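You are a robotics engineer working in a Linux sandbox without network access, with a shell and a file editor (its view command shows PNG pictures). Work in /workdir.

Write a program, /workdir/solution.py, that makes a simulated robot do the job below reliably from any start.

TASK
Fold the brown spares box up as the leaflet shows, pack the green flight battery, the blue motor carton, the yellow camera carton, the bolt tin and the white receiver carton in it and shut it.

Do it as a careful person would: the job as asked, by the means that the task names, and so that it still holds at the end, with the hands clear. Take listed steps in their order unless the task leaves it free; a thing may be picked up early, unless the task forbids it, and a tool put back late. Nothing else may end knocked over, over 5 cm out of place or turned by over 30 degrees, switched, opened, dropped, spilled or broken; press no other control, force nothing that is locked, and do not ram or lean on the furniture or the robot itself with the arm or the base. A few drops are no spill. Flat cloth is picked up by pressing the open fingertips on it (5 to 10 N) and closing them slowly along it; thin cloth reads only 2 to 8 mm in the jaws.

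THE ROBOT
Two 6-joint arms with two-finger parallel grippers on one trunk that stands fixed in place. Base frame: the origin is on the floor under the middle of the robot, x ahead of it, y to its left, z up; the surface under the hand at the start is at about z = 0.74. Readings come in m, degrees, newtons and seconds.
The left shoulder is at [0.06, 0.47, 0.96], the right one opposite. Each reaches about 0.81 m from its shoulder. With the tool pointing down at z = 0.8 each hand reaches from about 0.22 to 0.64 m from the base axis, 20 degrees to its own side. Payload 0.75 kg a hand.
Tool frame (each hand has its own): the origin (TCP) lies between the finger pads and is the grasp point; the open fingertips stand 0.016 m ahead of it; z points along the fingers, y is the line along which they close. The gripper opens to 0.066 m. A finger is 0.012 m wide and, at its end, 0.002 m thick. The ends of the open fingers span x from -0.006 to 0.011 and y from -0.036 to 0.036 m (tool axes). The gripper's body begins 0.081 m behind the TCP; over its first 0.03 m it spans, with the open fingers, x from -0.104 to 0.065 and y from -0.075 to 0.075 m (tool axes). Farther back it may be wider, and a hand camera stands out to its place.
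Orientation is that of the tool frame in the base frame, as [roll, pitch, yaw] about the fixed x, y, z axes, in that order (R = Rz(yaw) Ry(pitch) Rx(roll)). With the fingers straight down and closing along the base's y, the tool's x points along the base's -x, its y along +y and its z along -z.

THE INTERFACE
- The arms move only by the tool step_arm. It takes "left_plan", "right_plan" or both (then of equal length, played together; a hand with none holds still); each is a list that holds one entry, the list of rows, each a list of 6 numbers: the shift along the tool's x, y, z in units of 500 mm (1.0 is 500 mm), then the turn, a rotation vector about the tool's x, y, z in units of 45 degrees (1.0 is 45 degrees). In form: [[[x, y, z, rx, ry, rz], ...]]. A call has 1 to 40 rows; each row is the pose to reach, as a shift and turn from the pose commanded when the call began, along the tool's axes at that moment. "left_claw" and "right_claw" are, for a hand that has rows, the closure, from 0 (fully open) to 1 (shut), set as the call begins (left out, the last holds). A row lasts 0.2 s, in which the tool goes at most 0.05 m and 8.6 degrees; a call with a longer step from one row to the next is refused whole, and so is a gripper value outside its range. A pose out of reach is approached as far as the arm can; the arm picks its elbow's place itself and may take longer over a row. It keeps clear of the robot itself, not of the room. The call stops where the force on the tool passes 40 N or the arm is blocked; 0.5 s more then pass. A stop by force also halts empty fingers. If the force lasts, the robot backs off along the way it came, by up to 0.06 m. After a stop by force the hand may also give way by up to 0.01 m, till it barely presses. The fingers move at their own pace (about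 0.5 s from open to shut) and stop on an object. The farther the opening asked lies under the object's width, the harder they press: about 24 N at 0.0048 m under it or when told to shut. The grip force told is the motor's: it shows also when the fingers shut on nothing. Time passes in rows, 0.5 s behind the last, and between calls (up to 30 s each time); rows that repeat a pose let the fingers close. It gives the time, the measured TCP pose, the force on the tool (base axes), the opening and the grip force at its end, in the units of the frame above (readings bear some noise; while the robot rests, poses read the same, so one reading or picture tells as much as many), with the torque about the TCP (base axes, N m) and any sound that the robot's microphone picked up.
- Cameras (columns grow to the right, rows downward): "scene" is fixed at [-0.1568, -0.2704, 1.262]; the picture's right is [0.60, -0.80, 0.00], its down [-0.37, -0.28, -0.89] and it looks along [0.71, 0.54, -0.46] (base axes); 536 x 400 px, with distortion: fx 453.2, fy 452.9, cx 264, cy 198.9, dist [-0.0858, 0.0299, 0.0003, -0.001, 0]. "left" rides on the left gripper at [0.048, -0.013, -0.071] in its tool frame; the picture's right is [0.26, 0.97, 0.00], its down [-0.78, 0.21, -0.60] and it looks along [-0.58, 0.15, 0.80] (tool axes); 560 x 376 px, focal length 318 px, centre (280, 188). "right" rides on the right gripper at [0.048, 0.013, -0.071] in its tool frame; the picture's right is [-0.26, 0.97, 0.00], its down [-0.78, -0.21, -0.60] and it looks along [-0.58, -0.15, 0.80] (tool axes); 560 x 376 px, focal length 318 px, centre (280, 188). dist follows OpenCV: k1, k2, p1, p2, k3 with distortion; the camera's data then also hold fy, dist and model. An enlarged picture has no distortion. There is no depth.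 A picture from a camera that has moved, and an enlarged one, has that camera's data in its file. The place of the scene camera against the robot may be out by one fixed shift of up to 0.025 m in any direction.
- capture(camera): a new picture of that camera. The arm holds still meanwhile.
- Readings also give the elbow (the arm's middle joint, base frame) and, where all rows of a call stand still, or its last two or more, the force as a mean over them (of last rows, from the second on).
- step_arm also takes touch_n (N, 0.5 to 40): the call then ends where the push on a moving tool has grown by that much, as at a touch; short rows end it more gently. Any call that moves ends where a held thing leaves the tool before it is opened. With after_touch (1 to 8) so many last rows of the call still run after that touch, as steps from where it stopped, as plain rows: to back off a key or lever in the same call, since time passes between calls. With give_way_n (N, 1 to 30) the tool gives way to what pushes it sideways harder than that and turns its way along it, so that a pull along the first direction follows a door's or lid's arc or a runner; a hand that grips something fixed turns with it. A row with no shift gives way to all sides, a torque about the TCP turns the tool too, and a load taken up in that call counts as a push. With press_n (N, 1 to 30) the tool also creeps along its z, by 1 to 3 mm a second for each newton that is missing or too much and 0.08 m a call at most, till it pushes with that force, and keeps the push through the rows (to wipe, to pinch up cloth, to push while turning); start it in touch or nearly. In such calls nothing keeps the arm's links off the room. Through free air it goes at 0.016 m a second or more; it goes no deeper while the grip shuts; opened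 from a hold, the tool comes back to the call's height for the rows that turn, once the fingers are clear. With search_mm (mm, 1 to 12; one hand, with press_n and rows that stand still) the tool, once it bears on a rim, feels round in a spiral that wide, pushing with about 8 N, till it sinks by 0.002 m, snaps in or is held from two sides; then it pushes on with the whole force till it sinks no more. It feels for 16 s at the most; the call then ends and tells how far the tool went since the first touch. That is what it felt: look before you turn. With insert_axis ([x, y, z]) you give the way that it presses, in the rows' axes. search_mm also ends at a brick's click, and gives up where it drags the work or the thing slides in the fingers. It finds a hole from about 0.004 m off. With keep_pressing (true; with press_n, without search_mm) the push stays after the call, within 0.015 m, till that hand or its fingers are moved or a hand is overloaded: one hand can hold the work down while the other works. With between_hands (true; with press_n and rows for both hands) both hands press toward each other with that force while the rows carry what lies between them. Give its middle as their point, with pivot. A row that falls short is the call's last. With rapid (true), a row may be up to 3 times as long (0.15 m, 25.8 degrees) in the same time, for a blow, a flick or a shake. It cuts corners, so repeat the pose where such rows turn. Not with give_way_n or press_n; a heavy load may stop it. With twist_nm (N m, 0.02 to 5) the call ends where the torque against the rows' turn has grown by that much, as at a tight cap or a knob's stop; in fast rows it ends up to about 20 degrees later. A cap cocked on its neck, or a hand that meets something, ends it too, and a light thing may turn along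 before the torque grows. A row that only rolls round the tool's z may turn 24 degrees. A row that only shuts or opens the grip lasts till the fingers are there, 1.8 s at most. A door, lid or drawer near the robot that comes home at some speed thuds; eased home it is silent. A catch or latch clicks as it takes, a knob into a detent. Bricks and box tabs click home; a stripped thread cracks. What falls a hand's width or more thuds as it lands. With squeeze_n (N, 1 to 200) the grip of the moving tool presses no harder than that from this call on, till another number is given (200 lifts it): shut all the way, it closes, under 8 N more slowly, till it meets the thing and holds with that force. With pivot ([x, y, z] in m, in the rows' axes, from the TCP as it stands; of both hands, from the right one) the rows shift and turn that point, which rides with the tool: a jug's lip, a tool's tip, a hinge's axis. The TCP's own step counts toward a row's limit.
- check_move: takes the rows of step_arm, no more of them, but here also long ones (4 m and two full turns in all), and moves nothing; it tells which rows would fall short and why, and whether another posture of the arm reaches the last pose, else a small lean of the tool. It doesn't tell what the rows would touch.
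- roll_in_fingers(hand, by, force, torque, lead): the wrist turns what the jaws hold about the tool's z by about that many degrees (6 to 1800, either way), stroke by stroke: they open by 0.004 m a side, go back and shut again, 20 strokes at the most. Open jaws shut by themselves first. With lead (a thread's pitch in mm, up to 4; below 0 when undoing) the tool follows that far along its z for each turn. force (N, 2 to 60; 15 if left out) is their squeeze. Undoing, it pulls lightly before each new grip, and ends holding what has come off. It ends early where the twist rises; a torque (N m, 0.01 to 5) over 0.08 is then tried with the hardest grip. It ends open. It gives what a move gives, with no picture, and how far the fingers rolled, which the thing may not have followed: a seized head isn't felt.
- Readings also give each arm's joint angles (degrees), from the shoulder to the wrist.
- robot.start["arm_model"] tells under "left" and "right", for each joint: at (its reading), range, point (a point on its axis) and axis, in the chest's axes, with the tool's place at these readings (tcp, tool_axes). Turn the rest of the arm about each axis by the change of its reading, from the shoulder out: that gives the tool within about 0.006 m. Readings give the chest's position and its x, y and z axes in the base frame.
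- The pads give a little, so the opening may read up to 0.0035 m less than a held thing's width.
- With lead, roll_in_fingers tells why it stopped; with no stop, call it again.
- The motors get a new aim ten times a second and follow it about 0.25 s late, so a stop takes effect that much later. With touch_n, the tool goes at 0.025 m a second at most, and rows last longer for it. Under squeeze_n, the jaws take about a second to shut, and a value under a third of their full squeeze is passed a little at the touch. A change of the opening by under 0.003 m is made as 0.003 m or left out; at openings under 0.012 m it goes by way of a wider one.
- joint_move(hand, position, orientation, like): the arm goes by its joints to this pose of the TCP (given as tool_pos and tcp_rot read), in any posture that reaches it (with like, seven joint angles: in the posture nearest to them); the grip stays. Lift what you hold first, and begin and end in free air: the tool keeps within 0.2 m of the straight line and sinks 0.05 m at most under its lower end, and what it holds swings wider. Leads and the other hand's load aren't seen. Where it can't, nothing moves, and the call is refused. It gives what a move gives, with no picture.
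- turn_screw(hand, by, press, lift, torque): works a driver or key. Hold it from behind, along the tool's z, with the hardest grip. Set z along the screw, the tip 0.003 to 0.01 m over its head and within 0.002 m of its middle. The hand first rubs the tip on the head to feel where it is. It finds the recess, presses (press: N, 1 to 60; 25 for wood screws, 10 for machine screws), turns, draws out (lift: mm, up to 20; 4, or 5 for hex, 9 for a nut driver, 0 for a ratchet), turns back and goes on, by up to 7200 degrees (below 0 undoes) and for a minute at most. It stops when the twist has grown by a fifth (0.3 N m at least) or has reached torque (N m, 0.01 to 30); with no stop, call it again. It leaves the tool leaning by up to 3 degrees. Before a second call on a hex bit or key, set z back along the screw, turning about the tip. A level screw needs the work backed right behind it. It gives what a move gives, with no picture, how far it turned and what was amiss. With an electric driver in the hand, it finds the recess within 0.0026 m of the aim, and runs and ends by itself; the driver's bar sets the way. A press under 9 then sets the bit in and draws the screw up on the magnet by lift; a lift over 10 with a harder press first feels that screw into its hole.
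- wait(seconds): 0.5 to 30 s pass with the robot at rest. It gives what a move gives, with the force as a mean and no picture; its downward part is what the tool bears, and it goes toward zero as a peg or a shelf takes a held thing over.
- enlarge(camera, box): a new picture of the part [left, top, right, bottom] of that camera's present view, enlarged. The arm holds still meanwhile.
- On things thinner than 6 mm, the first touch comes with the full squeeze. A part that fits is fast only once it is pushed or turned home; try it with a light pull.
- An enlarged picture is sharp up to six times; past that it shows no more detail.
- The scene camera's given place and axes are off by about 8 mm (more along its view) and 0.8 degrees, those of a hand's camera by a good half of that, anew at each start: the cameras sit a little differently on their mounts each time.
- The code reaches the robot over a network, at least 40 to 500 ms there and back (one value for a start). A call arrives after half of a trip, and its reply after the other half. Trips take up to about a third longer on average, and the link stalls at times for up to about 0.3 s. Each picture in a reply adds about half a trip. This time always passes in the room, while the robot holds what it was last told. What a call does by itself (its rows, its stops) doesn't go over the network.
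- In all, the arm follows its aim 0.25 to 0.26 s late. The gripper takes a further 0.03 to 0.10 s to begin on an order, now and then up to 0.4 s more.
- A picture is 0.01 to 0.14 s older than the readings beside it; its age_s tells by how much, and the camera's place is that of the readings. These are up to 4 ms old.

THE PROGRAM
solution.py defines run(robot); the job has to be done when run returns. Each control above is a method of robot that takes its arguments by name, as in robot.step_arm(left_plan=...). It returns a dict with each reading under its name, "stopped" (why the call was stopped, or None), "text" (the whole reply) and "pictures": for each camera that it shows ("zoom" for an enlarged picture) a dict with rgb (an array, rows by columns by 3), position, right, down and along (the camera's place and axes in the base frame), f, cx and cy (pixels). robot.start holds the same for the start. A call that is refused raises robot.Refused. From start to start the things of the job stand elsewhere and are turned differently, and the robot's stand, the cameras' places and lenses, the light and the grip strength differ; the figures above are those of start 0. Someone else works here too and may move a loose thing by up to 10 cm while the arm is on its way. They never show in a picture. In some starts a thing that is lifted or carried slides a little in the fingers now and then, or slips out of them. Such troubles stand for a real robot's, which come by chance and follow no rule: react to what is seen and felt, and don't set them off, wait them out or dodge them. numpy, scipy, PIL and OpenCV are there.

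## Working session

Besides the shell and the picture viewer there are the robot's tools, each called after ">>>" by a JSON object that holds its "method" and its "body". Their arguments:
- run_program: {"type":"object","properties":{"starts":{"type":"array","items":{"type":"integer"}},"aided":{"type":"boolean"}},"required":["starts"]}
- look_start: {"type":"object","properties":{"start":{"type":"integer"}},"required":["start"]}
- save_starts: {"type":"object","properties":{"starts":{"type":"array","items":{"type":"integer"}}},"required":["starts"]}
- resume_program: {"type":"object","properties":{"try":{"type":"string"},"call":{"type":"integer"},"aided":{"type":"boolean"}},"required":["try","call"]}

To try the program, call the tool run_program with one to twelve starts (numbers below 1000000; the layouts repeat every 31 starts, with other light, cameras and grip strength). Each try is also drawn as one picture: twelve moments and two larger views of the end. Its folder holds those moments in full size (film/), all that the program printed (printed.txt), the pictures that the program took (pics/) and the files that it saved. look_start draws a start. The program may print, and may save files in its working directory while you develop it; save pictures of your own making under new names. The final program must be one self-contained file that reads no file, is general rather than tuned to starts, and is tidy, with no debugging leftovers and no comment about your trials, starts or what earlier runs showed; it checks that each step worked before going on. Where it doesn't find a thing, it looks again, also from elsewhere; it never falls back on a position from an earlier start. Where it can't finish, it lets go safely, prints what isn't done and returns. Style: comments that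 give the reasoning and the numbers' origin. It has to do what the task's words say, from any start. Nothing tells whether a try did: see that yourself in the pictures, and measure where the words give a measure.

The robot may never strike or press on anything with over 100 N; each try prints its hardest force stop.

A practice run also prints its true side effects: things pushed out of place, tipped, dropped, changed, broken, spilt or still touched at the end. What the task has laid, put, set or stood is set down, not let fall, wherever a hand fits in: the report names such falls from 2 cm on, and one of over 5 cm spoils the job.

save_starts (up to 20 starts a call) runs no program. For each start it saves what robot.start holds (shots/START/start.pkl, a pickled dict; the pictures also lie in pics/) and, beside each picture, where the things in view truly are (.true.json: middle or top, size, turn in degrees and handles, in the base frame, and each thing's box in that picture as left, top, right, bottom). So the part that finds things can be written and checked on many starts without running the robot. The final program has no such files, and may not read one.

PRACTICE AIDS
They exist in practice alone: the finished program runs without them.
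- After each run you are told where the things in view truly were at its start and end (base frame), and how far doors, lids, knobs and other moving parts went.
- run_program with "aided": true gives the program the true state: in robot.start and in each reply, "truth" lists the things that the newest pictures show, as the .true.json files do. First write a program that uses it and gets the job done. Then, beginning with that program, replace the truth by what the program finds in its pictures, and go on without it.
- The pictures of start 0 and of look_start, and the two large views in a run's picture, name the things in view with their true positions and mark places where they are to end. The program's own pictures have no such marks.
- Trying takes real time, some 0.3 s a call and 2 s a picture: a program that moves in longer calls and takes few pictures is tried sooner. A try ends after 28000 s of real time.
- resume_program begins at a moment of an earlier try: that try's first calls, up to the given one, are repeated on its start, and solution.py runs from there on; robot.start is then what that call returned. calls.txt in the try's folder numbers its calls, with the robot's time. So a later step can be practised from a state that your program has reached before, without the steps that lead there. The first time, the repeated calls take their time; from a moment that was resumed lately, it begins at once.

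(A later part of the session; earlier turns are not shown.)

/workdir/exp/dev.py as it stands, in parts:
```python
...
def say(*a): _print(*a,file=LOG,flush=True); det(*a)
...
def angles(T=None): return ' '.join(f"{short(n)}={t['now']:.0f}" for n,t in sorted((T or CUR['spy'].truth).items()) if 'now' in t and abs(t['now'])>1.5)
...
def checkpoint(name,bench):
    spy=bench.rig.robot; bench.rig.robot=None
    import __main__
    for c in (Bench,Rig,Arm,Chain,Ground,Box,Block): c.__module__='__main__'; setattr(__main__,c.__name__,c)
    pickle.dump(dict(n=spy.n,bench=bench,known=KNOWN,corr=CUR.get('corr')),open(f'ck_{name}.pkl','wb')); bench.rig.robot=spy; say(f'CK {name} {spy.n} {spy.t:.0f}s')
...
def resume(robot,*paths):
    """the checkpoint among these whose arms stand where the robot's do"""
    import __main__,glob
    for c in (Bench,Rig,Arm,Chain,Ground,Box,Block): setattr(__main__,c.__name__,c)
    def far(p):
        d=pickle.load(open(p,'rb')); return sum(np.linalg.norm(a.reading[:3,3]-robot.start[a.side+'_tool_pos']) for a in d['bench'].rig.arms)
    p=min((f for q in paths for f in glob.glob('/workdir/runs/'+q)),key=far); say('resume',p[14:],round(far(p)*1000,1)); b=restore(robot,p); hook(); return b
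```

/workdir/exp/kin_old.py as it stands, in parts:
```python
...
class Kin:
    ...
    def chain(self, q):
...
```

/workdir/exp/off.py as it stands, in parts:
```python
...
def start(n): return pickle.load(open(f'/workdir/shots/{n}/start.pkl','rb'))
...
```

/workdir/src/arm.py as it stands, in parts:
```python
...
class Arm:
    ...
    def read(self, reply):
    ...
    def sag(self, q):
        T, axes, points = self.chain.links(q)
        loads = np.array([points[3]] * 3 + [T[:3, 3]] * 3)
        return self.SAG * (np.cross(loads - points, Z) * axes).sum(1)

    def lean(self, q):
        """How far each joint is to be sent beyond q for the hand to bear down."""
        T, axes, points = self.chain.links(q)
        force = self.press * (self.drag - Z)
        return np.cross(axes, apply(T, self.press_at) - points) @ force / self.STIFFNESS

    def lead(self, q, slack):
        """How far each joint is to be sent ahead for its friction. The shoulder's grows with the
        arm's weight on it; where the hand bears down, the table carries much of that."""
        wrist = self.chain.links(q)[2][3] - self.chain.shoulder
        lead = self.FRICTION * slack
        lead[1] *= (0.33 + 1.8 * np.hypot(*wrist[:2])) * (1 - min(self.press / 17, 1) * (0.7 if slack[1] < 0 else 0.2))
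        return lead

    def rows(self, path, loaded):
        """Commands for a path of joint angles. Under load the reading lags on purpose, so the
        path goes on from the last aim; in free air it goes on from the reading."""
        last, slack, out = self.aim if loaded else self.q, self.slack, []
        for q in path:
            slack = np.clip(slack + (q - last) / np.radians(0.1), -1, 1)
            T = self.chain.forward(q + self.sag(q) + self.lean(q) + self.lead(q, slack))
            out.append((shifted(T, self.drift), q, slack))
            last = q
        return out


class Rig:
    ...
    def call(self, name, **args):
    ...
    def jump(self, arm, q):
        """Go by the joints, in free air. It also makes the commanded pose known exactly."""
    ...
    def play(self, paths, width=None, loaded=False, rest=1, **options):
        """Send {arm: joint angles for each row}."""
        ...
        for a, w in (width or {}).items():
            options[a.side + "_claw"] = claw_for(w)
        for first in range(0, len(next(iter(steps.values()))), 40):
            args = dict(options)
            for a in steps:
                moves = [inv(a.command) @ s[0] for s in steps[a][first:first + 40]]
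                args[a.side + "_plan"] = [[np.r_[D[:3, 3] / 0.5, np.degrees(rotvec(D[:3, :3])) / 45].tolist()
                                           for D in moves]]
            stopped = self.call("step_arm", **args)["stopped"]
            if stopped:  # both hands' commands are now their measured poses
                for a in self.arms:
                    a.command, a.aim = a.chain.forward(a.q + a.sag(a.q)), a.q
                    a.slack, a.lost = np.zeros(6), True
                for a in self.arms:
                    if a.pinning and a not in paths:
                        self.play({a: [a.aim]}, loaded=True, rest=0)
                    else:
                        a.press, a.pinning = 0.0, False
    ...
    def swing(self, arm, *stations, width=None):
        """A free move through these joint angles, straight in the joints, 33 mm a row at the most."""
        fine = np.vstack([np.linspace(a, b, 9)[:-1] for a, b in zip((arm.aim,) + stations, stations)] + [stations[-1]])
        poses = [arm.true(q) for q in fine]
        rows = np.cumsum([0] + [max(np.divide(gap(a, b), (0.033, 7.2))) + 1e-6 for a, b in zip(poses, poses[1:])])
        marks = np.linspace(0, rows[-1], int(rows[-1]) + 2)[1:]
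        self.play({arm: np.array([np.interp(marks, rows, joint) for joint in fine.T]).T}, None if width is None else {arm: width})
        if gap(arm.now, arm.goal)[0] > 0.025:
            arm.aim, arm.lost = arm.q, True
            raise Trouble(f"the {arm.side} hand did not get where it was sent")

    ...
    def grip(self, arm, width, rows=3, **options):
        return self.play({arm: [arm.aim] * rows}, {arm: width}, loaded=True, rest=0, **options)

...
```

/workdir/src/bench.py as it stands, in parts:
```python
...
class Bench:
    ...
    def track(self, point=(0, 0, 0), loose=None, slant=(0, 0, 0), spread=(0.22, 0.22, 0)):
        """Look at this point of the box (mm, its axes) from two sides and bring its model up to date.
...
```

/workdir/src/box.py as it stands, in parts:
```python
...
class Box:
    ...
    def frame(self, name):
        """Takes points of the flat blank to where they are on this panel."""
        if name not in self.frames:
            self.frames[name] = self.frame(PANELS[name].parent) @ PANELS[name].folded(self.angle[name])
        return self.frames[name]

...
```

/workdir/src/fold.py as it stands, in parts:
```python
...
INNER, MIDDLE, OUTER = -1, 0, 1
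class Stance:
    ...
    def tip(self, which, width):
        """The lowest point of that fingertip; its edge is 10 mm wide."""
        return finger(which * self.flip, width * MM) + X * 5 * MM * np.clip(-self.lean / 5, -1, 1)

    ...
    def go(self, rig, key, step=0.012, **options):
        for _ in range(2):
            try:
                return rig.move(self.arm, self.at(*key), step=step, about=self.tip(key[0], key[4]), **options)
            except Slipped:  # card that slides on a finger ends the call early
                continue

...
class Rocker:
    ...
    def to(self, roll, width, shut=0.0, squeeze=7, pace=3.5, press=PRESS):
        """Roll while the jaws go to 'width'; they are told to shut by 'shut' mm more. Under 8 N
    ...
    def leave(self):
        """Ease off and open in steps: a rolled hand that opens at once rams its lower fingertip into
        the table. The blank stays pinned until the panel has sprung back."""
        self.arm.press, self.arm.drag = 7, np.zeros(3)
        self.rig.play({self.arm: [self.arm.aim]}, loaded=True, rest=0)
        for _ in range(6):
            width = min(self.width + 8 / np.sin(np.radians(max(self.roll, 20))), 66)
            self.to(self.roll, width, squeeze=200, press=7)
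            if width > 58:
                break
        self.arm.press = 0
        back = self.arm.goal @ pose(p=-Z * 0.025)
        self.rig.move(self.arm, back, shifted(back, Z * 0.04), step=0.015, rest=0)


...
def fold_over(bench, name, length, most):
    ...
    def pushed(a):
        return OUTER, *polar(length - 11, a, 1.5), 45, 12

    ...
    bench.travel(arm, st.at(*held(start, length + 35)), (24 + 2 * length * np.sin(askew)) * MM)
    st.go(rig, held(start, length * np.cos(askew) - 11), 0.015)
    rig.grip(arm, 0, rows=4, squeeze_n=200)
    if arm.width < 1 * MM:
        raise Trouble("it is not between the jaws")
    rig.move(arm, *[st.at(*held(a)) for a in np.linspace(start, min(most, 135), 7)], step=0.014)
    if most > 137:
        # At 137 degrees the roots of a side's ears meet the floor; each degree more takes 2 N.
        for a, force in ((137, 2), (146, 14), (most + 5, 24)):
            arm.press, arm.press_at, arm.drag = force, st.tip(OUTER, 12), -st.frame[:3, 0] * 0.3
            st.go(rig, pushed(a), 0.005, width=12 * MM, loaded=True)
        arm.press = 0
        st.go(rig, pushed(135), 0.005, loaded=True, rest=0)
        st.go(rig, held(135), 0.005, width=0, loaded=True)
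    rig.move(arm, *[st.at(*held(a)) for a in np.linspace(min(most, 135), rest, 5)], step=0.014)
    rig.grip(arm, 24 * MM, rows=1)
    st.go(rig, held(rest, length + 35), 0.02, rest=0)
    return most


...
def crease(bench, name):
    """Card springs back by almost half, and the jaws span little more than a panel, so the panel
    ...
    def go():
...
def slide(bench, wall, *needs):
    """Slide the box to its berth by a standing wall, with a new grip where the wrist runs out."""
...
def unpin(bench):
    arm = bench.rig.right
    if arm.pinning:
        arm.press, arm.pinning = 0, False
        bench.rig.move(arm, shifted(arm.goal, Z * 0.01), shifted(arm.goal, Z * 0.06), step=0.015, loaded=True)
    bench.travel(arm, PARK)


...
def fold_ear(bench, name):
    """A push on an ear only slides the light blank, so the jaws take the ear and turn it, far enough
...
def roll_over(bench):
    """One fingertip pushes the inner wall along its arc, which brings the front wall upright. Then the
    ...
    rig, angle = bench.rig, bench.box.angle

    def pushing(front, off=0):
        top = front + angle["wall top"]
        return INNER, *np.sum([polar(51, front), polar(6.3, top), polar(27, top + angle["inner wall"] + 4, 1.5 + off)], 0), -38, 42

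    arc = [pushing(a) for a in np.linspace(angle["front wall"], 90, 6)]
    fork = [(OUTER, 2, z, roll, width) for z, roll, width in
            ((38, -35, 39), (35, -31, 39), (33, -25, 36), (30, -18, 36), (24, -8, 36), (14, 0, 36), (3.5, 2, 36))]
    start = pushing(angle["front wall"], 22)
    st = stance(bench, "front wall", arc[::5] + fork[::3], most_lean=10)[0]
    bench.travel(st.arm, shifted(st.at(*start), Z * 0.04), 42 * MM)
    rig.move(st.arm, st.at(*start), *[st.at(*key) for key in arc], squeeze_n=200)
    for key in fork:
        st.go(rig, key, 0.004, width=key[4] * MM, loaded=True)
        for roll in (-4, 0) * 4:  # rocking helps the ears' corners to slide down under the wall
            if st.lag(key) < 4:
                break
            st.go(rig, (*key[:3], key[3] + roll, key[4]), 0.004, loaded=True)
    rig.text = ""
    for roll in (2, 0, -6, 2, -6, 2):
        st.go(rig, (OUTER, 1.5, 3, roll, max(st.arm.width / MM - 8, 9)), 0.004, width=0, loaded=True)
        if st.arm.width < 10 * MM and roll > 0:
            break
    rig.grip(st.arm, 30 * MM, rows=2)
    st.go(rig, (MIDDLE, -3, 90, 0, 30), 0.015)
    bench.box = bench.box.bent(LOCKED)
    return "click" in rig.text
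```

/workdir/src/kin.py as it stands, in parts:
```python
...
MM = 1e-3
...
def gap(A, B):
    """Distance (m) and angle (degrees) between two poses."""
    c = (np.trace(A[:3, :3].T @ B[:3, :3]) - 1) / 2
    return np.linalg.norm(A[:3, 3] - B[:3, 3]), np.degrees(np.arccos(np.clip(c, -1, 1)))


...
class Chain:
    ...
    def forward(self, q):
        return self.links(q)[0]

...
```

```bash
cd /workdir; ./dt 073 24 '^ +3(3[0-9]|4[0-9]|5[0-7]) '; echo; ./dt 073 1 '^ +3(3[3-9]|4[0-9]|5[0-9]) '
```

```text
 330 642s l swing<travel [-2. -185.1 81.1] [-1.8 -152.1 106.8] w=41.8 g=0 F=[-1. -1. 5.] | FW=36 IW=72 LFE=80 RFE=80 @406,239,2,-180
 331 646s l roll_over [-0.2 -103.1 38.3] [0. -69.8 64.2] w=42.2 g=1 F=[3. -4. 7.] | FW=76 IW=90 LFE=86 LS=78 RFE=86 RS=78 WT=3 @406,239,1,-180
 332 647s l go [-1.1 -97.7 37.8] [-1.2 -65. 60.9] w=40.0 g=2 F=[3. -4. -6.] | FW=83 IW=90 LFE=88 LS=78 RFE=88 RS=78 WT=3 @406,239,2,180
 333 648s l go [-1.3 -95.5 38.2] [-1.1 -61.3 59.] w=40.0 g=1 F=[3. -3. -2.] | FW=86 IW=90 LFE=89 LS=78 RFE=93 RS=78 WT=3 @407,239,1,180
 334 650s l go [-1.8 -92.9 39.6] [-1.5 -58.5 56.] w=38.1 g=6 F=[5. -2. 3.] | FW=90 IW=92 LFE=92 LS=79 RFE=98 RS=79 WT=3 @407,239,1,180
 335 652s l go [-2.1 -94.4 37.1] [-1.9 -61.8 55.4] w=37.4 g=3 F=[1. 2. 8.] | FW=88 IW=94 LFE=89 LS=79 RFE=95 RS=79 WT=3 @407,239,1,180
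 336 654s l go [-2.7 -93.4 36.9] [-2.4 -57.9 48.8] w=37.4 g=3 F=[0. -1. 1.] | FW=90 IW=103 LFE=90 LS=80 RFE=90 RS=81 WT=4 @407,239,1,180
 337 656s l go [-1.3 -94. 32.6] [-1.2 -60.5 46.5] w=36.3 g=1 F=[-1. 0. 7.] | FW=90 IW=106 LFE=90 LS=81 RFE=90 RS=81 WT=5 @407,239,1,180
 338 658s l go [-4.1 -92.9 30.2] [-3.9 -55.2 35.7] w=38.1 g=7 F=[5. -1. 11.] | FW=90 IW=114 LFE=90 LS=83 RFE=90 RS=83 WT=10 @407,239,1,180
 339 661s l go [-2.2 -93.2 28.9] [-1.9 -58.8 36.4] w=35.2 g=3 F=[1. -0. 1.] | FW=90 IW=119 LFE=90 LS=84 RFE=90 RS=84 WT=7 @407,239,1,180
 340 662s r play<move [28.8 314.5 1.9] [-20.1 358.7 1.7] w=65.9 g=0 F=[-3. -4. 16.] | FW=90 IW=119 LFE=90 LS=84 RFE=90 RS=84 WT=7 @407,239,1,180
 341 663s l go [-2.3 -93. 27.2] [-2. -59. 34.5] w=34.8 g=1 F=[9. -3. 8.] | FW=90 IW=120 LFE=90 LS=84 RFE=90 RS=84 WT=8 @407,239,1,180
 342 665s l go [-4.5 -92.8 21.9] [-4.2 -60.2 22.] w=32.6 g=16 F=[11. -7. 17.] | FW=90 IW=120 LFE=90 LS=85 RFE=90 RS=85 WT=22 @407,239,1,180
 343 666s l go [-2. -93.4 13.8] [-1.5 -55.8 16.4] w=37.7 g=6 F=[-11. 6. -6.] | FW=90 IW=124 LFE=90 LS=85 RFE=90 RS=85 WT=13 @406,239,3,-180
 344 668s l go [-2.3 -93.9 5.3] [-1.8 -57.6 4.1] w=36.3 g=2 F=[1. -1. -0.] | FW=89 IW=122 LFE=90 LS=86 RFE=90 RS=86 WT=12 @406,239,2,-180
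 345 669s r play<move [27.9 315.1 1.8] [-21.1 359.1 1.6] w=65.9 g=0 F=[-9. -9. 17.] | FW=89 IW=122 LFE=90 LS=86 RFE=90 RS=86 WT=12 @406,240,2,-180
 346 670s l go [-2.4 -93. 5.1] [-1.9 -56.7 3.8] w=36.3 g=1 F=[-7. 3. -2.] | FW=89 IW=122 LFE=90 LS=86 RFE=90 RS=86 WT=12 @406,240,2,-180
 347 671s l go [-2.3 -93.4 4.9] [-1.9 -60.5 3.9] w=32.9 g=25 F=[-8. 7. -4.] | FW=90 IW=127 LFE=90 LS=86 LF=3 RFE=90 RS=86 WT=11 @406,239,7,-180
 348 672s l go [-2. -92.8 4.6] [-1.7 -60.2 4.8] w=32.6 g=24 F=[-10. 8. -3.] | FW=90 IW=127 LFE=90 LS=86 L=-2 LF=5 RFE=90 RS=86 WT=11 @405,239,10,-180
 349 674s l go [-1.8 -92.7 3.5] [-1.3 -60.3 6.9] w=32.6 g=24 F=[-10. 11. -6.] | FW=90 IW=128 LFE=90 LS=86 L=-4 LF=9 RFE=90 RS=86 WT=10 @404,237,17,-180
 350 676s l go [-2. -92.4 3.9] [-1.4 -59.8 3.] w=32.6 g=24 F=[5. -0. 5.] | FW=90 IW=128 LFE=90 LS=86 LF=2 RFE=90 RS=86 WT=10 @405,241,5,-180
 351 677s l go [-1.1 -92.1 2.9] [-0.7 -59.7 6.4] w=32.6 g=24 F=[-10. 10. -6.] | FW=89 IW=128 LFE=90 LS=87 L=-4 LF=8 RFE=90 RS=87 WT=10 @404,238,16,-180
 352 679s l go [-2.6 -92.8 3.5] [-2. -60.2 2.4] w=32.6 g=23 F=[10. -1. 5.] | FW=89 IW=128 LFE=90 LS=87 RFE=90 RS=87 WT=10 @404,241,3,-180
 353 680s l grip<roll_over [-2.7 -92.9 3.5] [-2.1 -60.4 2.3] w=32.6 g=11 F=[8. -1. 5.] | FW=89 IW=128 LFE=90 LS=87 RFE=90 RS=87 WT=10 @404,241,3,-180
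 354 682s l go [-2.3 -92.3 84.5] [-1.7 -57.9 84.8] w=34.4 g=16 F=[0. 13. -13.] | FW=89 IW=128 LFE=90 LS=87 L=-3 LF=19 RFE=90 RS=87 WT=11 @401,242,79,-180
 357 686s r play<swing [44.1 299. 2.5] [-2.9 345.2 1.7] w=65.9 g=0 F=[-3. -3. 16.] | FW=48 IW=74 LFE=80 RFE=80 WT=4 @408,228,2,-178

 333 656s l swing<travel [2.4 -179.7 84.2] [2. -146.6 110.] w=42.0 g=0 F=[-2. -1. 3.] | FW=38 IW=70 LFE=79 RFE=80 @396,338,2,-180
 334 661s l roll_over [-1.2 -101.1 41.3] [-1.9 -67.8 67.4] w=42.3 g=1 F=[-4. -5. 7.] | FW=78 IW=88 LFE=86 LS=78 RFE=86 WT=3 @396,338,2,-180
 335 662s l go [-0.9 -95.9 41.3] [-1.6 -63.3 64.1] w=39.8 g=1 F=[-5. -7. -3.] | FW=85 IW=87 LFE=88 LS=78 RFE=94 WT=3 @396,338,2,-180
 336 663s l go [-1.5 -93.3 40.9] [-1.9 -59.1 61.5] w=40.0 g=2 F=[-6. -4. 2.] | FW=89 IW=87 LFE=89 LS=78 RFE=99 WT=3 @396,338,1,-180
 337 665s l go [-1.7 -94.7 38.5] [-2.1 -61.8 61.5] w=40.1 g=3 F=[9. 1. 9.] | FW=88 IW=89 LFE=89 LS=78 RFE=96 WT=3 @396,338,1,-180
 338 667s l go [-2.1 -91.8 41.9] [-2.4 -58.2 57.9] w=37.3 g=4 F=[-4. -2. 8.] | FW=91 IW=91 LFE=94 LS=79 RFE=102 WT=3 @396,338,1,-180
 339 668s l go [-2. -92.6 38.9] [-2.3 -59.5 57.5] w=38.0 g=6 F=[10. 2. 14.] | FW=90 IW=93 LFE=92 LS=79 RFE=100 WT=3 @396,338,1,-180
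 340 669s l go [-2. -92.1 40.3] [-2.1 -58.6 56.3] w=37.1 g=3 F=[-7. -2. 3.] | FW=91 IW=94 LFE=94 LS=79 RFE=102 WT=3 @396,338,1,-180
 341 671s l go [-2. -93.4 38.1] [-2.3 -61.2 56.2] w=36.9 g=7 F=[9. 1. 10.] | FW=89 IW=97 LFE=89 LS=80 RFE=98 WT=3 @396,338,1,-180
 342 673s l go [-2.7 -94. 39.7] [-3. -60.9 53.9] w=36.0 g=0 F=[-1. -2. 3.] | FW=91 IW=98 LFE=92 LS=80 RFE=101 WT=5 @396,338,1,-180
 343 674s r play<move [61.7 313.6 4.2] [5.2 347.7 4.4] w=66.0 g=0 F=[-2. -4. 14.] | FW=91 IW=98 LFE=92 LS=80 RFE=101 WT=5 @396,338,1,-180
 344 675s l go [-2.5 -93.1 34.4] [-3.2 -58.8 45.8] w=36.1 g=2 F=[-3. -3. 11.] | FW=91 IW=107 LFE=91 LS=82 RFE=91 WT=9 @396,338,1,-180
 345 677s l go [-3.1 -92.2 30.1] [-3.8 -56.2 35.4] w=36.4 g=2 F=[7. -2. 14.] | FW=91 IW=111 LFE=91 LS=83 RFE=91 WT=16 @396,338,1,-180
 346 678s l go [-2.9 -92.1 26.9] [-3.5 -56.4 34.5] w=36.5 g=2 F=[-4. -0. 8.] | FW=90 IW=114 LFE=90 LS=84 RFE=90 WT=15 @396,338,2,-180
 347 681s l go [-2.8 -92.2 17.7] [-3.4 -55.7 17.9] w=36.5 g=5 F=[6. -2. 10.] | FW=90 IW=119 LFE=90 LS=85 RFE=90 WT=21 @396,338,2,-180
 348 683s l go [-0.1 -92.6 4.9] [-0.6 -57.2 3.7] w=35.4 g=2 F=[1. -0. -1.] | FW=90 IW=121 LFE=90 LS=85 RFE=90 WT=15 @396,338,2,-180
 349 684s r play<move [61.7 313.6 4.2] [5.3 347.8 4.6] w=66.0 g=0 F=[-3. -3. 14.] | FW=90 IW=121 LFE=90 LS=85 RFE=90 WT=15 @396,338,2,-180
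 350 685s l go [-0.1 -92.5 4.9] [-0.6 -57.1 3.7] w=35.5 g=2 F=[-11. 1. -4.] | FW=90 IW=121 LFE=90 LS=85 RFE=90 WT=15 @396,338,2,-180
 351 686s l go [0.1 -91.9 4.6] [-0.2 -58.6 3.6] w=33.3 g=32 F=[-5. 5. 0.] | FW=90 IW=125 LFE=90 LS=85 RFE=90 WT=13 @396,338,3,-180
 352 688s l go [0.2 -91.5 4.5] [-0.1 -58.4 4.6] w=33.1 g=32 F=[-10. 7. 0.] | FW=90 IW=126 LFE=90 LS=86 LF=3 RFE=90 WT=12 @396,338,7,-180
 353 689s l go [-0.5 -90.8 4.3] [-0.9 -58. 7.7] w=33.0 g=31 F=[-11. 10. -0.] | FW=90 IW=127 LFE=90 LS=86 L=-4 LF=8 RFE=90 WT=11 @395,336,16,-180
 354 691s l go [0.1 -91.6 4.7] [-0.3 -58.8 3.8] w=32.8 g=31 F=[11. 2. 5.] | FW=90 IW=127 LFE=90 LS=86 RFE=90 WT=11 @395,339,4,-180
 355 692s l go [-0.4 -91. 4.5] [-0.8 -58.5 8.1] w=32.7 g=30 F=[-10. 10. -4.] | FW=90 IW=128 LFE=90 LS=86 L=-4 LF=8 RFE=90 WT=11 @395,336,16,-180
 356 694s l go [0.1 -92. 4.6] [-0.2 -59.6 3.6] w=32.4 g=30 F=[11. 2. 5.] | FW=90 IW=128 LFE=90 LS=86 RFE=90 WT=11 @395,339,3,-180
 357 696s l grip<roll_over [0.2 -92.2 4.6] [-0.2 -59.6 3.6] w=32.6 g=14 F=[-1. 0. 2.] | FW=90 IW=128 LFE=90 LS=86 RFE=90 WT=11 @395,339,3,-180
 358 698s l go [-0.8 -90.9 85.4] [-0.4 -57.4 85.8] w=33.5 g=20 F=[4. 12. -13.] | FW=89 IW=128 LFE=90 LS=87 L=-4 LF=20 RFE=90 WT=11 @392,341,82,-179
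```

```bash
cd /workdir; grep -h "out of reach" runs/073_start20/log.txt runs/073_start26/log.txt | cut -c1-300; ./dt 073 20 '^ +1(1[2-9]|2[0-2]) '; ./dt 073 1 '^ +(6[3-9]|70|11[3-9]|12[0-2]) '; python3 - <<'E'
import pickle
s=pickle.load(open('/workdir/shots/0/start.pkl','rb'))
print(s['arm_model']['left']['range'])
E
```

```text
   TXT 118 left hand out of reach, approached as far as the arm can: row 1 (row 1: joint 2 at its end (1 is at the shoulder); short by 0.014 m and 1.0 degrees)
   TXT 118 left hand out of reach, approached as far as the arm can: row 1 (row 1: joint 2 at its end (1 is at the shoulder); short by 0.01 m and 1.0 degrees)
 112 236s l swing<travel [92.5 0.2 90.6] [134.1 -0.1 81.7] w=42.6 g=0 F=[-10. -2. -3.] | RS=67 @542,347,1,155
 113 237s l go [84.3 -0.3 43.] [126. -0.5 34.2] w=42.6 g=0 F=[6. 1. 4.] | RS=67 @542,347,1,155
 114 239s l grip<fold_over [105.3 -0.2 40.] [107.4 -0.2 39.5] w=2.2 g=25 F=[3. 1. 4.] | RS=75 @546,345,1,155
 115 243s l fold_over [68.6 -0.9 29.4] [70. -0.9 30.9] w=2.0 g=25 F=[18. 2. 4.] | RS=133 @543,347,2,156
 116 244s l go [61. -0.6 21.7] [69.9 -0.8 30.6] w=12.6 g=2 F=[12. 1. 6.] | RS=134 @544,347,1,156
 117 245s l go [58.6 -0.7 16.2] [68.8 -0.9 26.3] w=14.3 g=5 F=[3. -1. 15.] | RBE=-4 RFE=-4 RS=139 @544,347,1,156
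 118 246s l go [58.3 -0.8 15.9] [68.2 -1. 25.7] w=14.0 g=5 F=[3. -1. 15.] | RBE=-7 RFE=-7 RS=140 @544,347,1,156
 119 247s l go [89.4 -0.9 40.5] [98. -0.9 48.9] w=12.0 g=0 F=[-21. -1. -6.] | RS=96 @567,336,4,156
 120 248s l go [67.5 -0.9 47.9] [69. -0.9 49.3] w=2.0 g=25 F=[-23. -3. -5.] | RS=129 @541,348,12,156
 121 251s l fold_over [98.4 -1.7 59.4] [100.4 -1.7 59.2] w=2.0 g=25 F=[-11. -2. -5.] | RS=80 @539,349,12,156
 122 252s l grip<fold_over [87.5 -1.5 60.3] [111.5 -1.9 58.] w=24.1 g=0 F=[-12. -2. -4.] | RS=79 @539,349,2,156
 63 146s l to<peel [87.5 0.6 2.1] [146.5 1.4 -1.1] w=59.1 g=9 F=[15. -2. 24.] | @386,276,1,166
 64 148s l to<peel [87.6 0.9 2.4] [146.6 1.7 3.2] w=59.0 g=9 F=[13. -2. 20.] | RS=5 @386,276,1,166
 65 150s l to<peel [86.6 -1. 3.] [140.9 -1. 22.2] w=57.6 g=10 F=[14. -3. 22.] | RS=27 @386,276,1,167
 66 152s l to<peel [86.7 -0.6 3.7] [127.4 -0.6 40.1] w=54.6 g=5 F=[15. -1. 25.] | RS=53 @387,276,1,167
 67 154s l leave<peel [94.9 0.8 3.9] [131.2 1.5 37.2] w=49.2 g=0 F=[-6. 2. 3.] | RS=23 @391,275,1,166
 68 155s l withdraw [93.9 -0.3 3.9] [139.8 0.6 46.7] w=62.8 g=0 F=[-8. 2. -2.] | RS=23 @393,273,1,166
 69 158s l withdraw [80.1 -1.4 83.9] [126.8 -0.7 126.7] w=63.3 g=0 F=[2. -0. -7.] | RS=23 @394,273,2,166
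 113 238s l swing<travel [92.3 -1.9 91.7] [132.2 -1.8 83.] w=40.8 g=0 F=[-9. 2. -2.] | RS=70 @397,271,1,166
 114 240s l go [86. -2.5 43.2] [126. -2.3 35.] w=40.8 g=0 F=[6. -2. 3.] | RS=70 @397,271,1,166
 115 242s l grip<fold_over [105.1 -2.5 40.3] [106.9 -2.5 39.9] w=1.9 g=33 F=[3. -2. 4.] | RS=77 @400,270,1,166
 116 245s l fold_over [67.2 -3. 29.7] [68.5 -3. 31.] w=1.8 g=33 F=[13. -2. 4.] | RS=134 @399,270,2,166
 117 246s l go [59.8 -1.8 22.] [68.6 -1.6 30.8] w=12.4 g=1 F=[12. -1. 6.] | RS=134 @399,270,1,165
 118 248s l go [54.9 -2.1 17.] [65.1 -1.9 27.3] w=14.5 g=9 F=[16. -2. 21.] | RBE=-6 RFE=-6 RS=140 @399,270,1,165
 119 249s l go [55.3 -2.1 12.2] [67.6 -1.7 24.8] w=17.6 g=2 F=[-8. 1. 6.] | RBE=-13 RFE=-13 RS=142 @402,268,1,164
 120 250s l withdraw [55. -3.1 10.] [77.1 -2.3 32.7] w=31.7 g=1 F=[-8. 1. -4.] | RS=125 @406,266,1,164
 121 252s l withdraw [73.9 -1.8 91.1] [95.7 0.6 113.5] w=31.4 g=0 F=[2. 1. -6.] | RS=80 @436,255,1,160
[[-175.0, 175.0], [-104.0, 70.0], [0.0, 0.0], [2.0, 178.0], [-175.0, 175.0], [-105.0, 126.0], [-175.0, 175.0]]
```

```bash
cd /workdir; python3 - <<'E'
import re
def sub(f,a,b):
    s=open(f).read(); assert s.count(a)==1,(f,a,s.count(a)); open(f,'w').write(s.replace(a,b))
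sub('src/arm.py',"""            T = self.chain.forward(q + self.sag(q) + self.lean(q) + self.lead(q, slack))
""","""            sent = q + self.sag(q) + self.lean(q) + self.lead(q, slack)
            T = self.chain.forward(np.clip(sent, *(self.chain.limits.T + [[0.015], [-0.015]])))
""")
sub('src/arm.py',"""            stopped = self.call("step_arm", **args)["stopped"]
            if stopped:""","""            reply = self.call("step_arm", **args)
            stopped = reply["stopped"] or ("out of reach" in reply["text"] and "a pose was out of reach")
            if stopped:""")
sub('src/arm.py',"""        if gap(arm.now, arm.goal)[0] > 0.025:
""","""        if gap(arm.now, arm.goal)[0] > 0.012:
            self.jump(arm, arm.aim)
        if gap(arm.now, arm.goal)[0] > 0.025:
""")
sub('src/fold.py',"""        self.arm.press, self.arm.drag = 7, np.zeros(3)
        self.rig.play({self.arm: [self.arm.aim]}, loaded=True, rest=0)
        for _ in range(6):""","""        self.to(self.roll, min(self.width + 3, 66), squeeze=200, press=7)
        for _ in range(6):""")
sub('src/fold.py',"""        for a, force in ((137, 2), (146, 14), (most + 5, 24)):
            arm.press, arm.press_at, arm.drag = force, st.tip(OUTER, 12), -st.frame[:3, 0] * 0.3
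            st.go(rig, pushed(a), 0.005, width=12 * MM, loaded=True)
""","""        for a, force in ((137, 2), (144, 11), (148, 17), (152, 22), (155, 26)):
            arm.press, arm.press_at, arm.drag = force, st.tip(OUTER, 12), -st.frame[:3, 0] * 0.3
            st.go(rig, pushed(a), 0.005, width=12 * MM, loaded=True)
            if np.linalg.norm(arm.force) > 28:  # the robot stops at 40 N
                break
""")
sub('src/fold.py',"""((38, -35, 39), (35, -31, 39), (33, -25, 36), (30, -18, 36), (24, -8, 36), (14, 0, 36), (3.5, 2, 36))]""",
"""((38, -35, 39), (35, -31, 39), (33, -25, 36), (30, -18, 36), (27, -10, 34), (24, -4, 30.5), (20, 0, 27), (17, 0, 22))]""")
sub('src/fold.py',"""    for roll in (2, 0, -6, 2, -6, 2):
        st.go(rig, (OUTER, 1.5, 3, roll, max(st.arm.width / MM - 8, 9)), 0.004, width=0, loaded=True)
        if st.arm.width < 10 * MM and roll > 0:
            break
    rig.grip(st.arm, 30 * MM, rows=2)
""","""    for z, width in ((14, 16), (11, 12), (9, 0), (9, 0)):
        st.go(rig, (OUTER, 1.5, z, 0, max(width, 9)), 0.004, width=width * MM, loaded=True)
    rig.grip(st.arm, max(30 * MM, st.arm.width + 0.015), rows=2)
""")
E
cat > exp/e45.py <<'E'
from dev import *
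@guarded
def run(robot):
    bench=resume(robot,'073_*/ck_u.pkl')
    say(roll_over(bench)); say(angles()); bench.track((0,-70,0),{'front wall':(30,100)});  checkpoint('f',bench)
    for n in ('left back ear','right back ear'): fold_ear(bench,n)
    unpin(bench); checkpoint('b',bench)
    for n in ('right lid wing','left lid wing','lid flap'):
        slide(bench,'front wall',.42,[(-60,-140),(60,-140),(-155,245),(155,245),(0,385)],n); crease(bench,n)
    checkpoint('w',bench)
E
./b exp/e45.py
```

```text
(no output)
```

>>> {"method": "resume_program", "body": {"try": "073_start24", "call": 329, "aided": true}}

```text
start 24: the program ran to its end; ended at 913 s after 116 calls; force stops 0; side effects: none; picture: runs/074_start24/film.png
truly, at the start (base frame, m): brown spares box middle [0.415, 0.201, 0.741], turned 169.0 degrees; green flight battery middle [0.404, -0.264, 0.76], turned 88.0 degrees; brown spares box inside top [0.415, 0.199, 0.743], turned 169.0 degrees; blue motor carton middle [0.533, -0.286, 0.759], turned 89.0 degrees; yellow camera carton middle [0.471, -0.231, 0.759], turned 80.0 degrees; bolt tin middle [0.346, -0.213, 0.756], turned 85.0 degrees; white receiver carton middle [0.297, -0.273, 0.756], turned 79.0 degrees; picking board middle [0.419, -0.253, 0.743], turned 85.0 degrees; brown spares box lid flap middle [0.353, -0.13, 0.741], turned to 0.0 degrees (shut 90.0, open 0.0); brown spares box back wall middle [0.393, 0.085, 0.741], turned to -0.0 degrees (shut 90.0, open 0.0); brown spares box right back ear middle [0.274, 0.108, 0.741], turned to 0.0 degrees (shut 90.0, open 0.0); brown spares box left lid wing middle [0.482, -0.048, 0.741], turned to 0.0 degrees (shut 90.0, open 0.0); brown spares box lid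 middle [0.373, -0.025, 0.741], turned to 0.0 degrees (shut 90.0, open 0.0); brown spares box right side middle [0.295, 0.223, 0.741], turned to 0.0 degrees (shut 90.0, open 0.0); brown spares box right lid wing middle [0.262, -0.007, 0.741], turned to 0.0 degrees (shut 90.0, open 0.0); brown spares box left back ear middle [0.513, 0.064, 0.741], turned to 0.0 degrees (shut 90.0, open 0.0)
truly, at the end (base frame, m): brown spares box middle [0.426, 0.275, 0.742], turned 179.0 degrees; green flight battery middle [0.404, -0.268, 0.76], turned 90.0 degrees; brown spares box inside top [0.426, 0.273, 0.743], turned 179.0 degrees; blue motor carton middle [0.533, -0.289, 0.759], turned 92.0 degrees; yellow camera carton middle [0.47, -0.235, 0.759], turned 82.0 degrees; bolt tin middle [0.345, -0.218, 0.756], turned 87.0 degrees; white receiver carton middle [0.297, -0.279, 0.756], turned 81.0 degrees; brown spares box inner wall middle [0.428, 0.42, 0.782], turned to 60.1 degrees (shut 90.0, open 0.0); brown spares box left front ear middle [0.498, 0.368, 0.77], turned to 79.6 degrees (shut 90.0, open 0.0); brown spares box right front ear middle [0.356, 0.369, 0.771], turned to 79.1 degrees (shut 90.0, open 0.0); brown spares box front wall middle [0.427, 0.391, 0.747], turned to 13.1 degrees (shut 90.0, open 0.0); brown spares box wall top middle [0.428, 0.419, 0.755], turned to 21.1 degrees (shut 90.0, open 0.0); brown spares box left side middle [0.526, 0.274, 0.767], turned to 82.8 degrees (shut 90.0, open 0.0); brown spares box right side middle [0.326, 0.276, 0.767], turned to 82.3 degrees (shut 90.0, open 0.0); brown spares box left back ear middle [0.497, 0.18, 0.77], turned to 77.3 degrees (shut 90.0, open 0.0); brown spares box right back ear middle [0.353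, 0.182, 0.771], turned to 78.8 degrees (shut 90.0, open 0.0)
truly, parts that move: brown spares box lid flap turns from 90 (shut) to 0 (open) degrees: 0 at the start, -0.1 to 8.2 on the way, -0 at the end; brown spares box back wall turns from 90 (shut) to 0 (open) degrees: -0 at the start, -1.6 to 0.8 on the way, -0 at the end; brown spares box right back ear turns from 90 (shut) to 0 (open) degrees: 0 at the start, -17.1 to 131.6 on the way, 78.8 at the end; brown spares box left lid wing turns from 90 (shut) to 0 (open) degrees: 0 at the start, 0 to 0.2 on the way, 0.2 at the end; brown spares box lid turns from 90 (shut) to 0 (open) degrees: 0 at the start, -0.1 to 4.5 on the way, 0 at the end; brown spares box right side turns from 90 (shut) to 0 (open) degrees: 0 at the start, -0.1 to 145.3 on the way, 82.3 at the end; brown spares box right lid wing turns from 90 (shut) to 0 (open) degrees: 0 at the start, 0 to 0.4 on the way, 0.3 at the end; brown spares box left back ear turns from 90 (shut) to 0 (open) degrees: 0 at the start, -19.6 to 131.2 on the way, 77.3 at the end
```

```bash
cd /workdir; W=130 ./lg 074 24 1 30;  ./dt 074 24 '^ +3(3[0-9]|4[0-9]|5[0-7]) '
```

```text
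resume 073_start24/ck_u.pkl 0.6
False
FW=90 IW=123 LFE=90 LS=88 L=4 LF=8 RFE=90 RS=88 WT=49
 360 688s fit 0.98 e 2,-8,-0.6 @402,253,180 FW 59/52?
CK f 360 688s
 364 693s fit 0.80*6 e -1,-2,-0.7 @405,246,179 LS 85/83 LBE -7/-7
 375 726s fit 0.89 e -1,-0,-0.4 @404,245,180 LS 84/83 LBE 86/78
 379 732s fit 0.86 e -2,1,-0.7 @405,243,180 RS 83/82 RBE -5/-6
 390 761s fit 0.71*6 e -0,-10,-1.3 @407,253,179 RS 83/82 RBE 64/80
CK b 393 773s
 PRINT slide the box within reach: the wall is not between the jaws
 WITHDRAW left Trouble('the wall is not between the jaws')
 402 791s fit 0.66*6 e 1,-19,-0.2 @405,232,179
 412 816s fit 0.65*6 e 1,-25,-0.1 @423,304,179
 PRINT slide the box within reach: the wall is not between the jaws
 WITHDRAW left Trouble('the wall is not between the jaws')
FAILED ^^^^^^^^^^^^^^^^^^^^^^^^^^^^^^^^^^^^
 File "solution.py", line 1511, in slide
 bench.until(there, go, "slide the box within reach", 5)
 ~~~~~~~~~~~^^^^^^^^^^^^^^^^^^^^^^^^^^^^^^^^^^^^^^^^^^^^
 File "solution.py", line 1047, in until
 if done():
 ~~~~^^
 File "solution.py", line 1507, in there
 bench.track((0, 30, 0), {wall: (60, 93)} if "side" in wall else None)
 ~~~~~~~~~~~^^^^^^^^^^^^^^^^^^^^^^^^^^^^^^^^^^^^^^^^^^^^^^^^^^^^^^^^^^
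 File "solution.py", line 1709, in g
 r=f(*a,**k); after(r,*a,**k); return r
 File "solution.py", line 1085, in track
 raise Trouble("the box is not to be seen as expected")
 330 641s l swing<travel [-1.4 -184.4 81.] [-1.1 -151.5 106.7] w=41.8 g=0 F=[-2. 0. 4.] | FW=36 IW=72 LFE=80 RFE=80 @406,239,2,-180
 331 646s l roll_over [-0.5 -102.8 37.8] [-0.4 -69.3 63.9] w=42.5 g=2 F=[3. -4. 6.] | FW=76 IW=90 LFE=86 LS=78 RFE=86 RS=78 WT=3 @406,239,1,-180
 332 647s l go [-1. -98.6 37.8] [-0.8 -65.8 60.8] w=40.0 g=2 F=[2. -3. -5.] | FW=82 IW=91 LFE=88 LS=78 RFE=89 RS=78 WT=3 @406,239,1,-180
 333 648s l go [-1.4 -95.7 37.8] [-1. -61.6 58.7] w=40.0 g=2 F=[1. -2. -2.] | FW=86 IW=91 LFE=89 LS=78 RFE=95 RS=78 WT=3 @407,239,1,180
 334 650s l go [-1.6 -93.2 39.1] [-1.2 -58.9 55.7] w=38.1 g=5 F=[3. -1. 1.] | FW=90 IW=92 LFE=92 LS=79 RFE=99 RS=79 WT=3 @407,239,1,180
 335 651s l go [-2.2 -94.6 37.6] [-1.9 -62. 55.9] w=37.4 g=3 F=[-2. 1. 9.] | FW=88 IW=94 LFE=89 LS=79 RFE=97 RS=80 WT=3 @407,239,1,180
 336 653s l go [-2.7 -93. 41.4] [-2.2 -58.6 53.1] w=36.3 g=1 F=[6. -3. 8.] | FW=91 IW=94 LFE=94 LS=80 RFE=102 RS=81 WT=5 @407,239,1,180
 337 654s l go [-2.8 -93.9 34.2] [-2.5 -60.1 48.2] w=36.6 g=1 F=[-3. 1. 7.] | FW=90 IW=104 LFE=90 LS=80 RFE=90 RS=81 WT=6 @407,239,1,180
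 338 656s l go [-3.2 -92.8 35.3] [-3. -59.8 43.2] w=34.0 g=2 F=[1. 0. 2.] | FW=91 IW=106 LFE=91 LS=82 RFE=91 RS=82 WT=10 @407,239,1,180
 339 657s r play<move [28.7 314.5 2.] [-20.2 358.7 1.8] w=65.9 g=0 F=[-5. -6. 18.] | FW=91 IW=107 LFE=91 LS=82 RFE=91 RS=82 WT=9 @407,239,1,180
 340 659s l go [-4.6 -92.5 33.6] [-4.2 -59.1 39.8] w=34.0 g=2 F=[10. -4. 12.] | FW=90 IW=110 LFE=91 LS=82 RFE=91 RS=82 WT=11 @407,239,1,180
 341 660s l go [-4.3 -93.2 31.9] [-4. -59.8 40.2] w=34.4 g=3 F=[-8. 4. 0.] | FW=90 IW=112 LFE=90 LS=83 RFE=90 RS=83 WT=9 @407,239,1,180
 342 662s l go [-4.9 -92.7 32.1] [-4.7 -61.7 34.6] w=31.1 g=3 F=[10. -5. 18.] | FW=90 IW=115 LFE=91 LS=84 RFE=91 RS=84 WT=16 @407,239,1,180
 343 663s l go [-4.9 -97.4 31.6] [-4.7 -60.1 34.8] w=37.4 g=1 F=[-1. -0. 1.] | FW=89 IW=118 LFE=90 LS=84 RFE=90 RS=84 WT=12 @407,239,1,180
 344 664s r play<move [28.7 315.2 2.1] [-20.2 359.4 1.9] w=65.9 g=0 F=[-9. -9. 15.] | FW=90 IW=120 LFE=90 LS=84 RFE=90 RS=84 WT=11 @407,240,1,180
 345 665s l go [-4.4 -92.6 28.6] [-4.3 -61.8 32.9] w=31.1 g=1 F=[-5. 2. 10.] | FW=90 IW=122 LFE=90 LS=85 RFE=90 RS=85 WT=12 @407,240,1,180
 346 667s l go [-5.2 -91.7 26.7] [-4.8 -63.9 26.8] w=27.8 g=4 F=[5. -3. 16.] | FW=90 IW=122 LFE=90 LS=86 RFE=90 RS=86 WT=22 @407,240,1,180
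 347 668s l go [-4.9 -93.1 24.4] [-4.4 -65.3 26.3] w=27.8 g=4 F=[-10. 5. 0.] | FW=90 IW=124 LFE=90 LS=86 RFE=90 RS=86 WT=20 @407,239,1,180
 348 670s l go [-4.3 -93.1 23.] [-4.1 -70.5 23.] w=22.6 g=4 F=[2. -2. 13.] | FW=90 IW=125 LFE=90 LS=87 RFE=90 RS=87 WT=29 @407,239,1,180
 349 672s l go [-4.7 -92.1 21.2] [-4.4 -69.3 22.9] w=22.9 g=4 F=[-9. 6. 0.] | FW=90 IW=125 LFE=90 LS=87 RFE=90 RS=87 WT=28 @406,240,2,-180
 350 673s l go [-4.4 -91.9 20.4] [-4.2 -74.1 20.4] w=17.8 g=6 F=[5. -4. 15.] | FW=90 IW=124 LFE=90 LS=87 RFE=90 RS=87 WT=39 @406,240,1,-180
 351 675s l go [-4.1 -92. 15.7] [-3.9 -79.1 15.7] w=12.9 g=5 F=[-2. 1. 11.] | FW=90 IW=122 LFE=90 LS=87 RFE=90 RS=87 WT=51 @406,240,1,-180
 352 676s l go [-3.6 -92.6 13.5] [-3.5 -84.5 13.5] w=8.1 g=24 F=[-4. 2. 13.] | FW=90 IW=121 LFE=90 LS=88 RFE=90 RS=88 WT=58 @406,239,2,-180
 353 677s l go [-3.6 -92.6 13.4] [-3.5 -84.5 13.4] w=8.1 g=24 F=[-4. 1. 14.] | FW=90 IW=121 LFE=90 LS=88 RFE=90 RS=88 WT=59 @406,239,2,-180
 354 678s l grip<roll_over [-1.2 -104.4 8.8] [-0.8 -74.1 8.9] w=30.3 g=1 F=[1. 1. 4.] | FW=90 IW=118 LFE=90 LS=88 RFE=90 RS=88 WT=48 @406,239,1,-180
 355 680s l go [-0.7 -104.5 87.3] [-0.4 -73.1 87.3] w=31.4 g=4 F=[-1. 5. -10.] | FW=90 IW=123 LFE=90 LS=88 L=4 LF=8 RFE=90 RS=88 WT=49 @406,234,59,-180
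```

```bash
cd /workdir; ls runs/054_start6 | head -20; W=175 ./lg 054 6 | head -60; grep -n -i -B2 -A2 click runs/054_start6/calls.txt | cut -c1-200 | head -20
```

```text
calls.txt
ck_f.pkl
detail.txt
film
film.png
log.txt
pics
printed.txt
s_273_low.png
s_276_sq.png
s_279_sq.png
s_283_end.png
solution.py
[271 456s] z 12 r 2 in [-33. 11.6] out [ 2.9 12.7] g 0.2 w=35.9 F=[ 6. -2. -5.] tip=[ 1. -76.1 13.7]: FW=90 IW=49 LFE=90 LS=90 RS=90 WT=98 box 427,350,1 172.0
[272 458s] z 3.5 r 2 in [-33. 0.7] out [2.5 1.9] g 0.7 w=35.5 F=[ 0. -1. 4.] tip=[ 2.5 -76. 2.8]: FW=90 IW=52 LFE=90 LS=90 RS=90 WT=97 box 427,350,1 172.0
[274 460s] z 3 r 2 in [-23.3 0.2] out [1.6 1. ] g 22.4 w=25.0 F=[-1. -1. 6.] tip=[ 2.8 -80.4 2.1]: FW=89 IW=68 LFE=90 LS=90 RS=90 WT=93 box 427,350,1 172.0
[275 461s] z 3 r 0 in [-17.7 1. ] out [1.4 1. ] g 22.8 w=19.1 F=[-5. -2. 0.] tip=[ 2.4 -83.1 2.5]: FW=89 IW=88 LFE=90 LS=90 RS=90 WT=80 box 427,350,1 172.0
[277 463s] z 2 r -6 in [-8. 1.8] out [0.5 1. ] g 21.9 w=8.6 F=[-11. -0. 4.] tip=[ 2.7 -87.6 2.9]: FW=90 IW=108 LFE=90 LS=89 L=-2 LF=3 RS=89 WT=72 box 427,349,7 172.0 t4
[278 464s] z 3 r 2 in [-7.4 1.8] out [1.2 2.1] g 21.5 w=8.6 F=[10. 0. -5.] tip=[ 2.6 -87.9 3.4]: FW=90 IW=104 LFE=90 LS=89 RS=89 WT=77 box 428,350,2 172.0
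 TXT 280 heard: click, click
[280 466s] open w=30.4 F=[10. -2. -6.] tip=[ 1.9 -86.8 3.8]: FW=90 IW=98 LFE=90 LS=89 RFE=90 RS=89 WT=81 box 428,350,2 172.0
[282 468s] rolled: FW=90 IW=98 LFE=90 LS=89 RFE=90 WT=81 box 428,350,2 172.0
CHECKPOINT f 282
```

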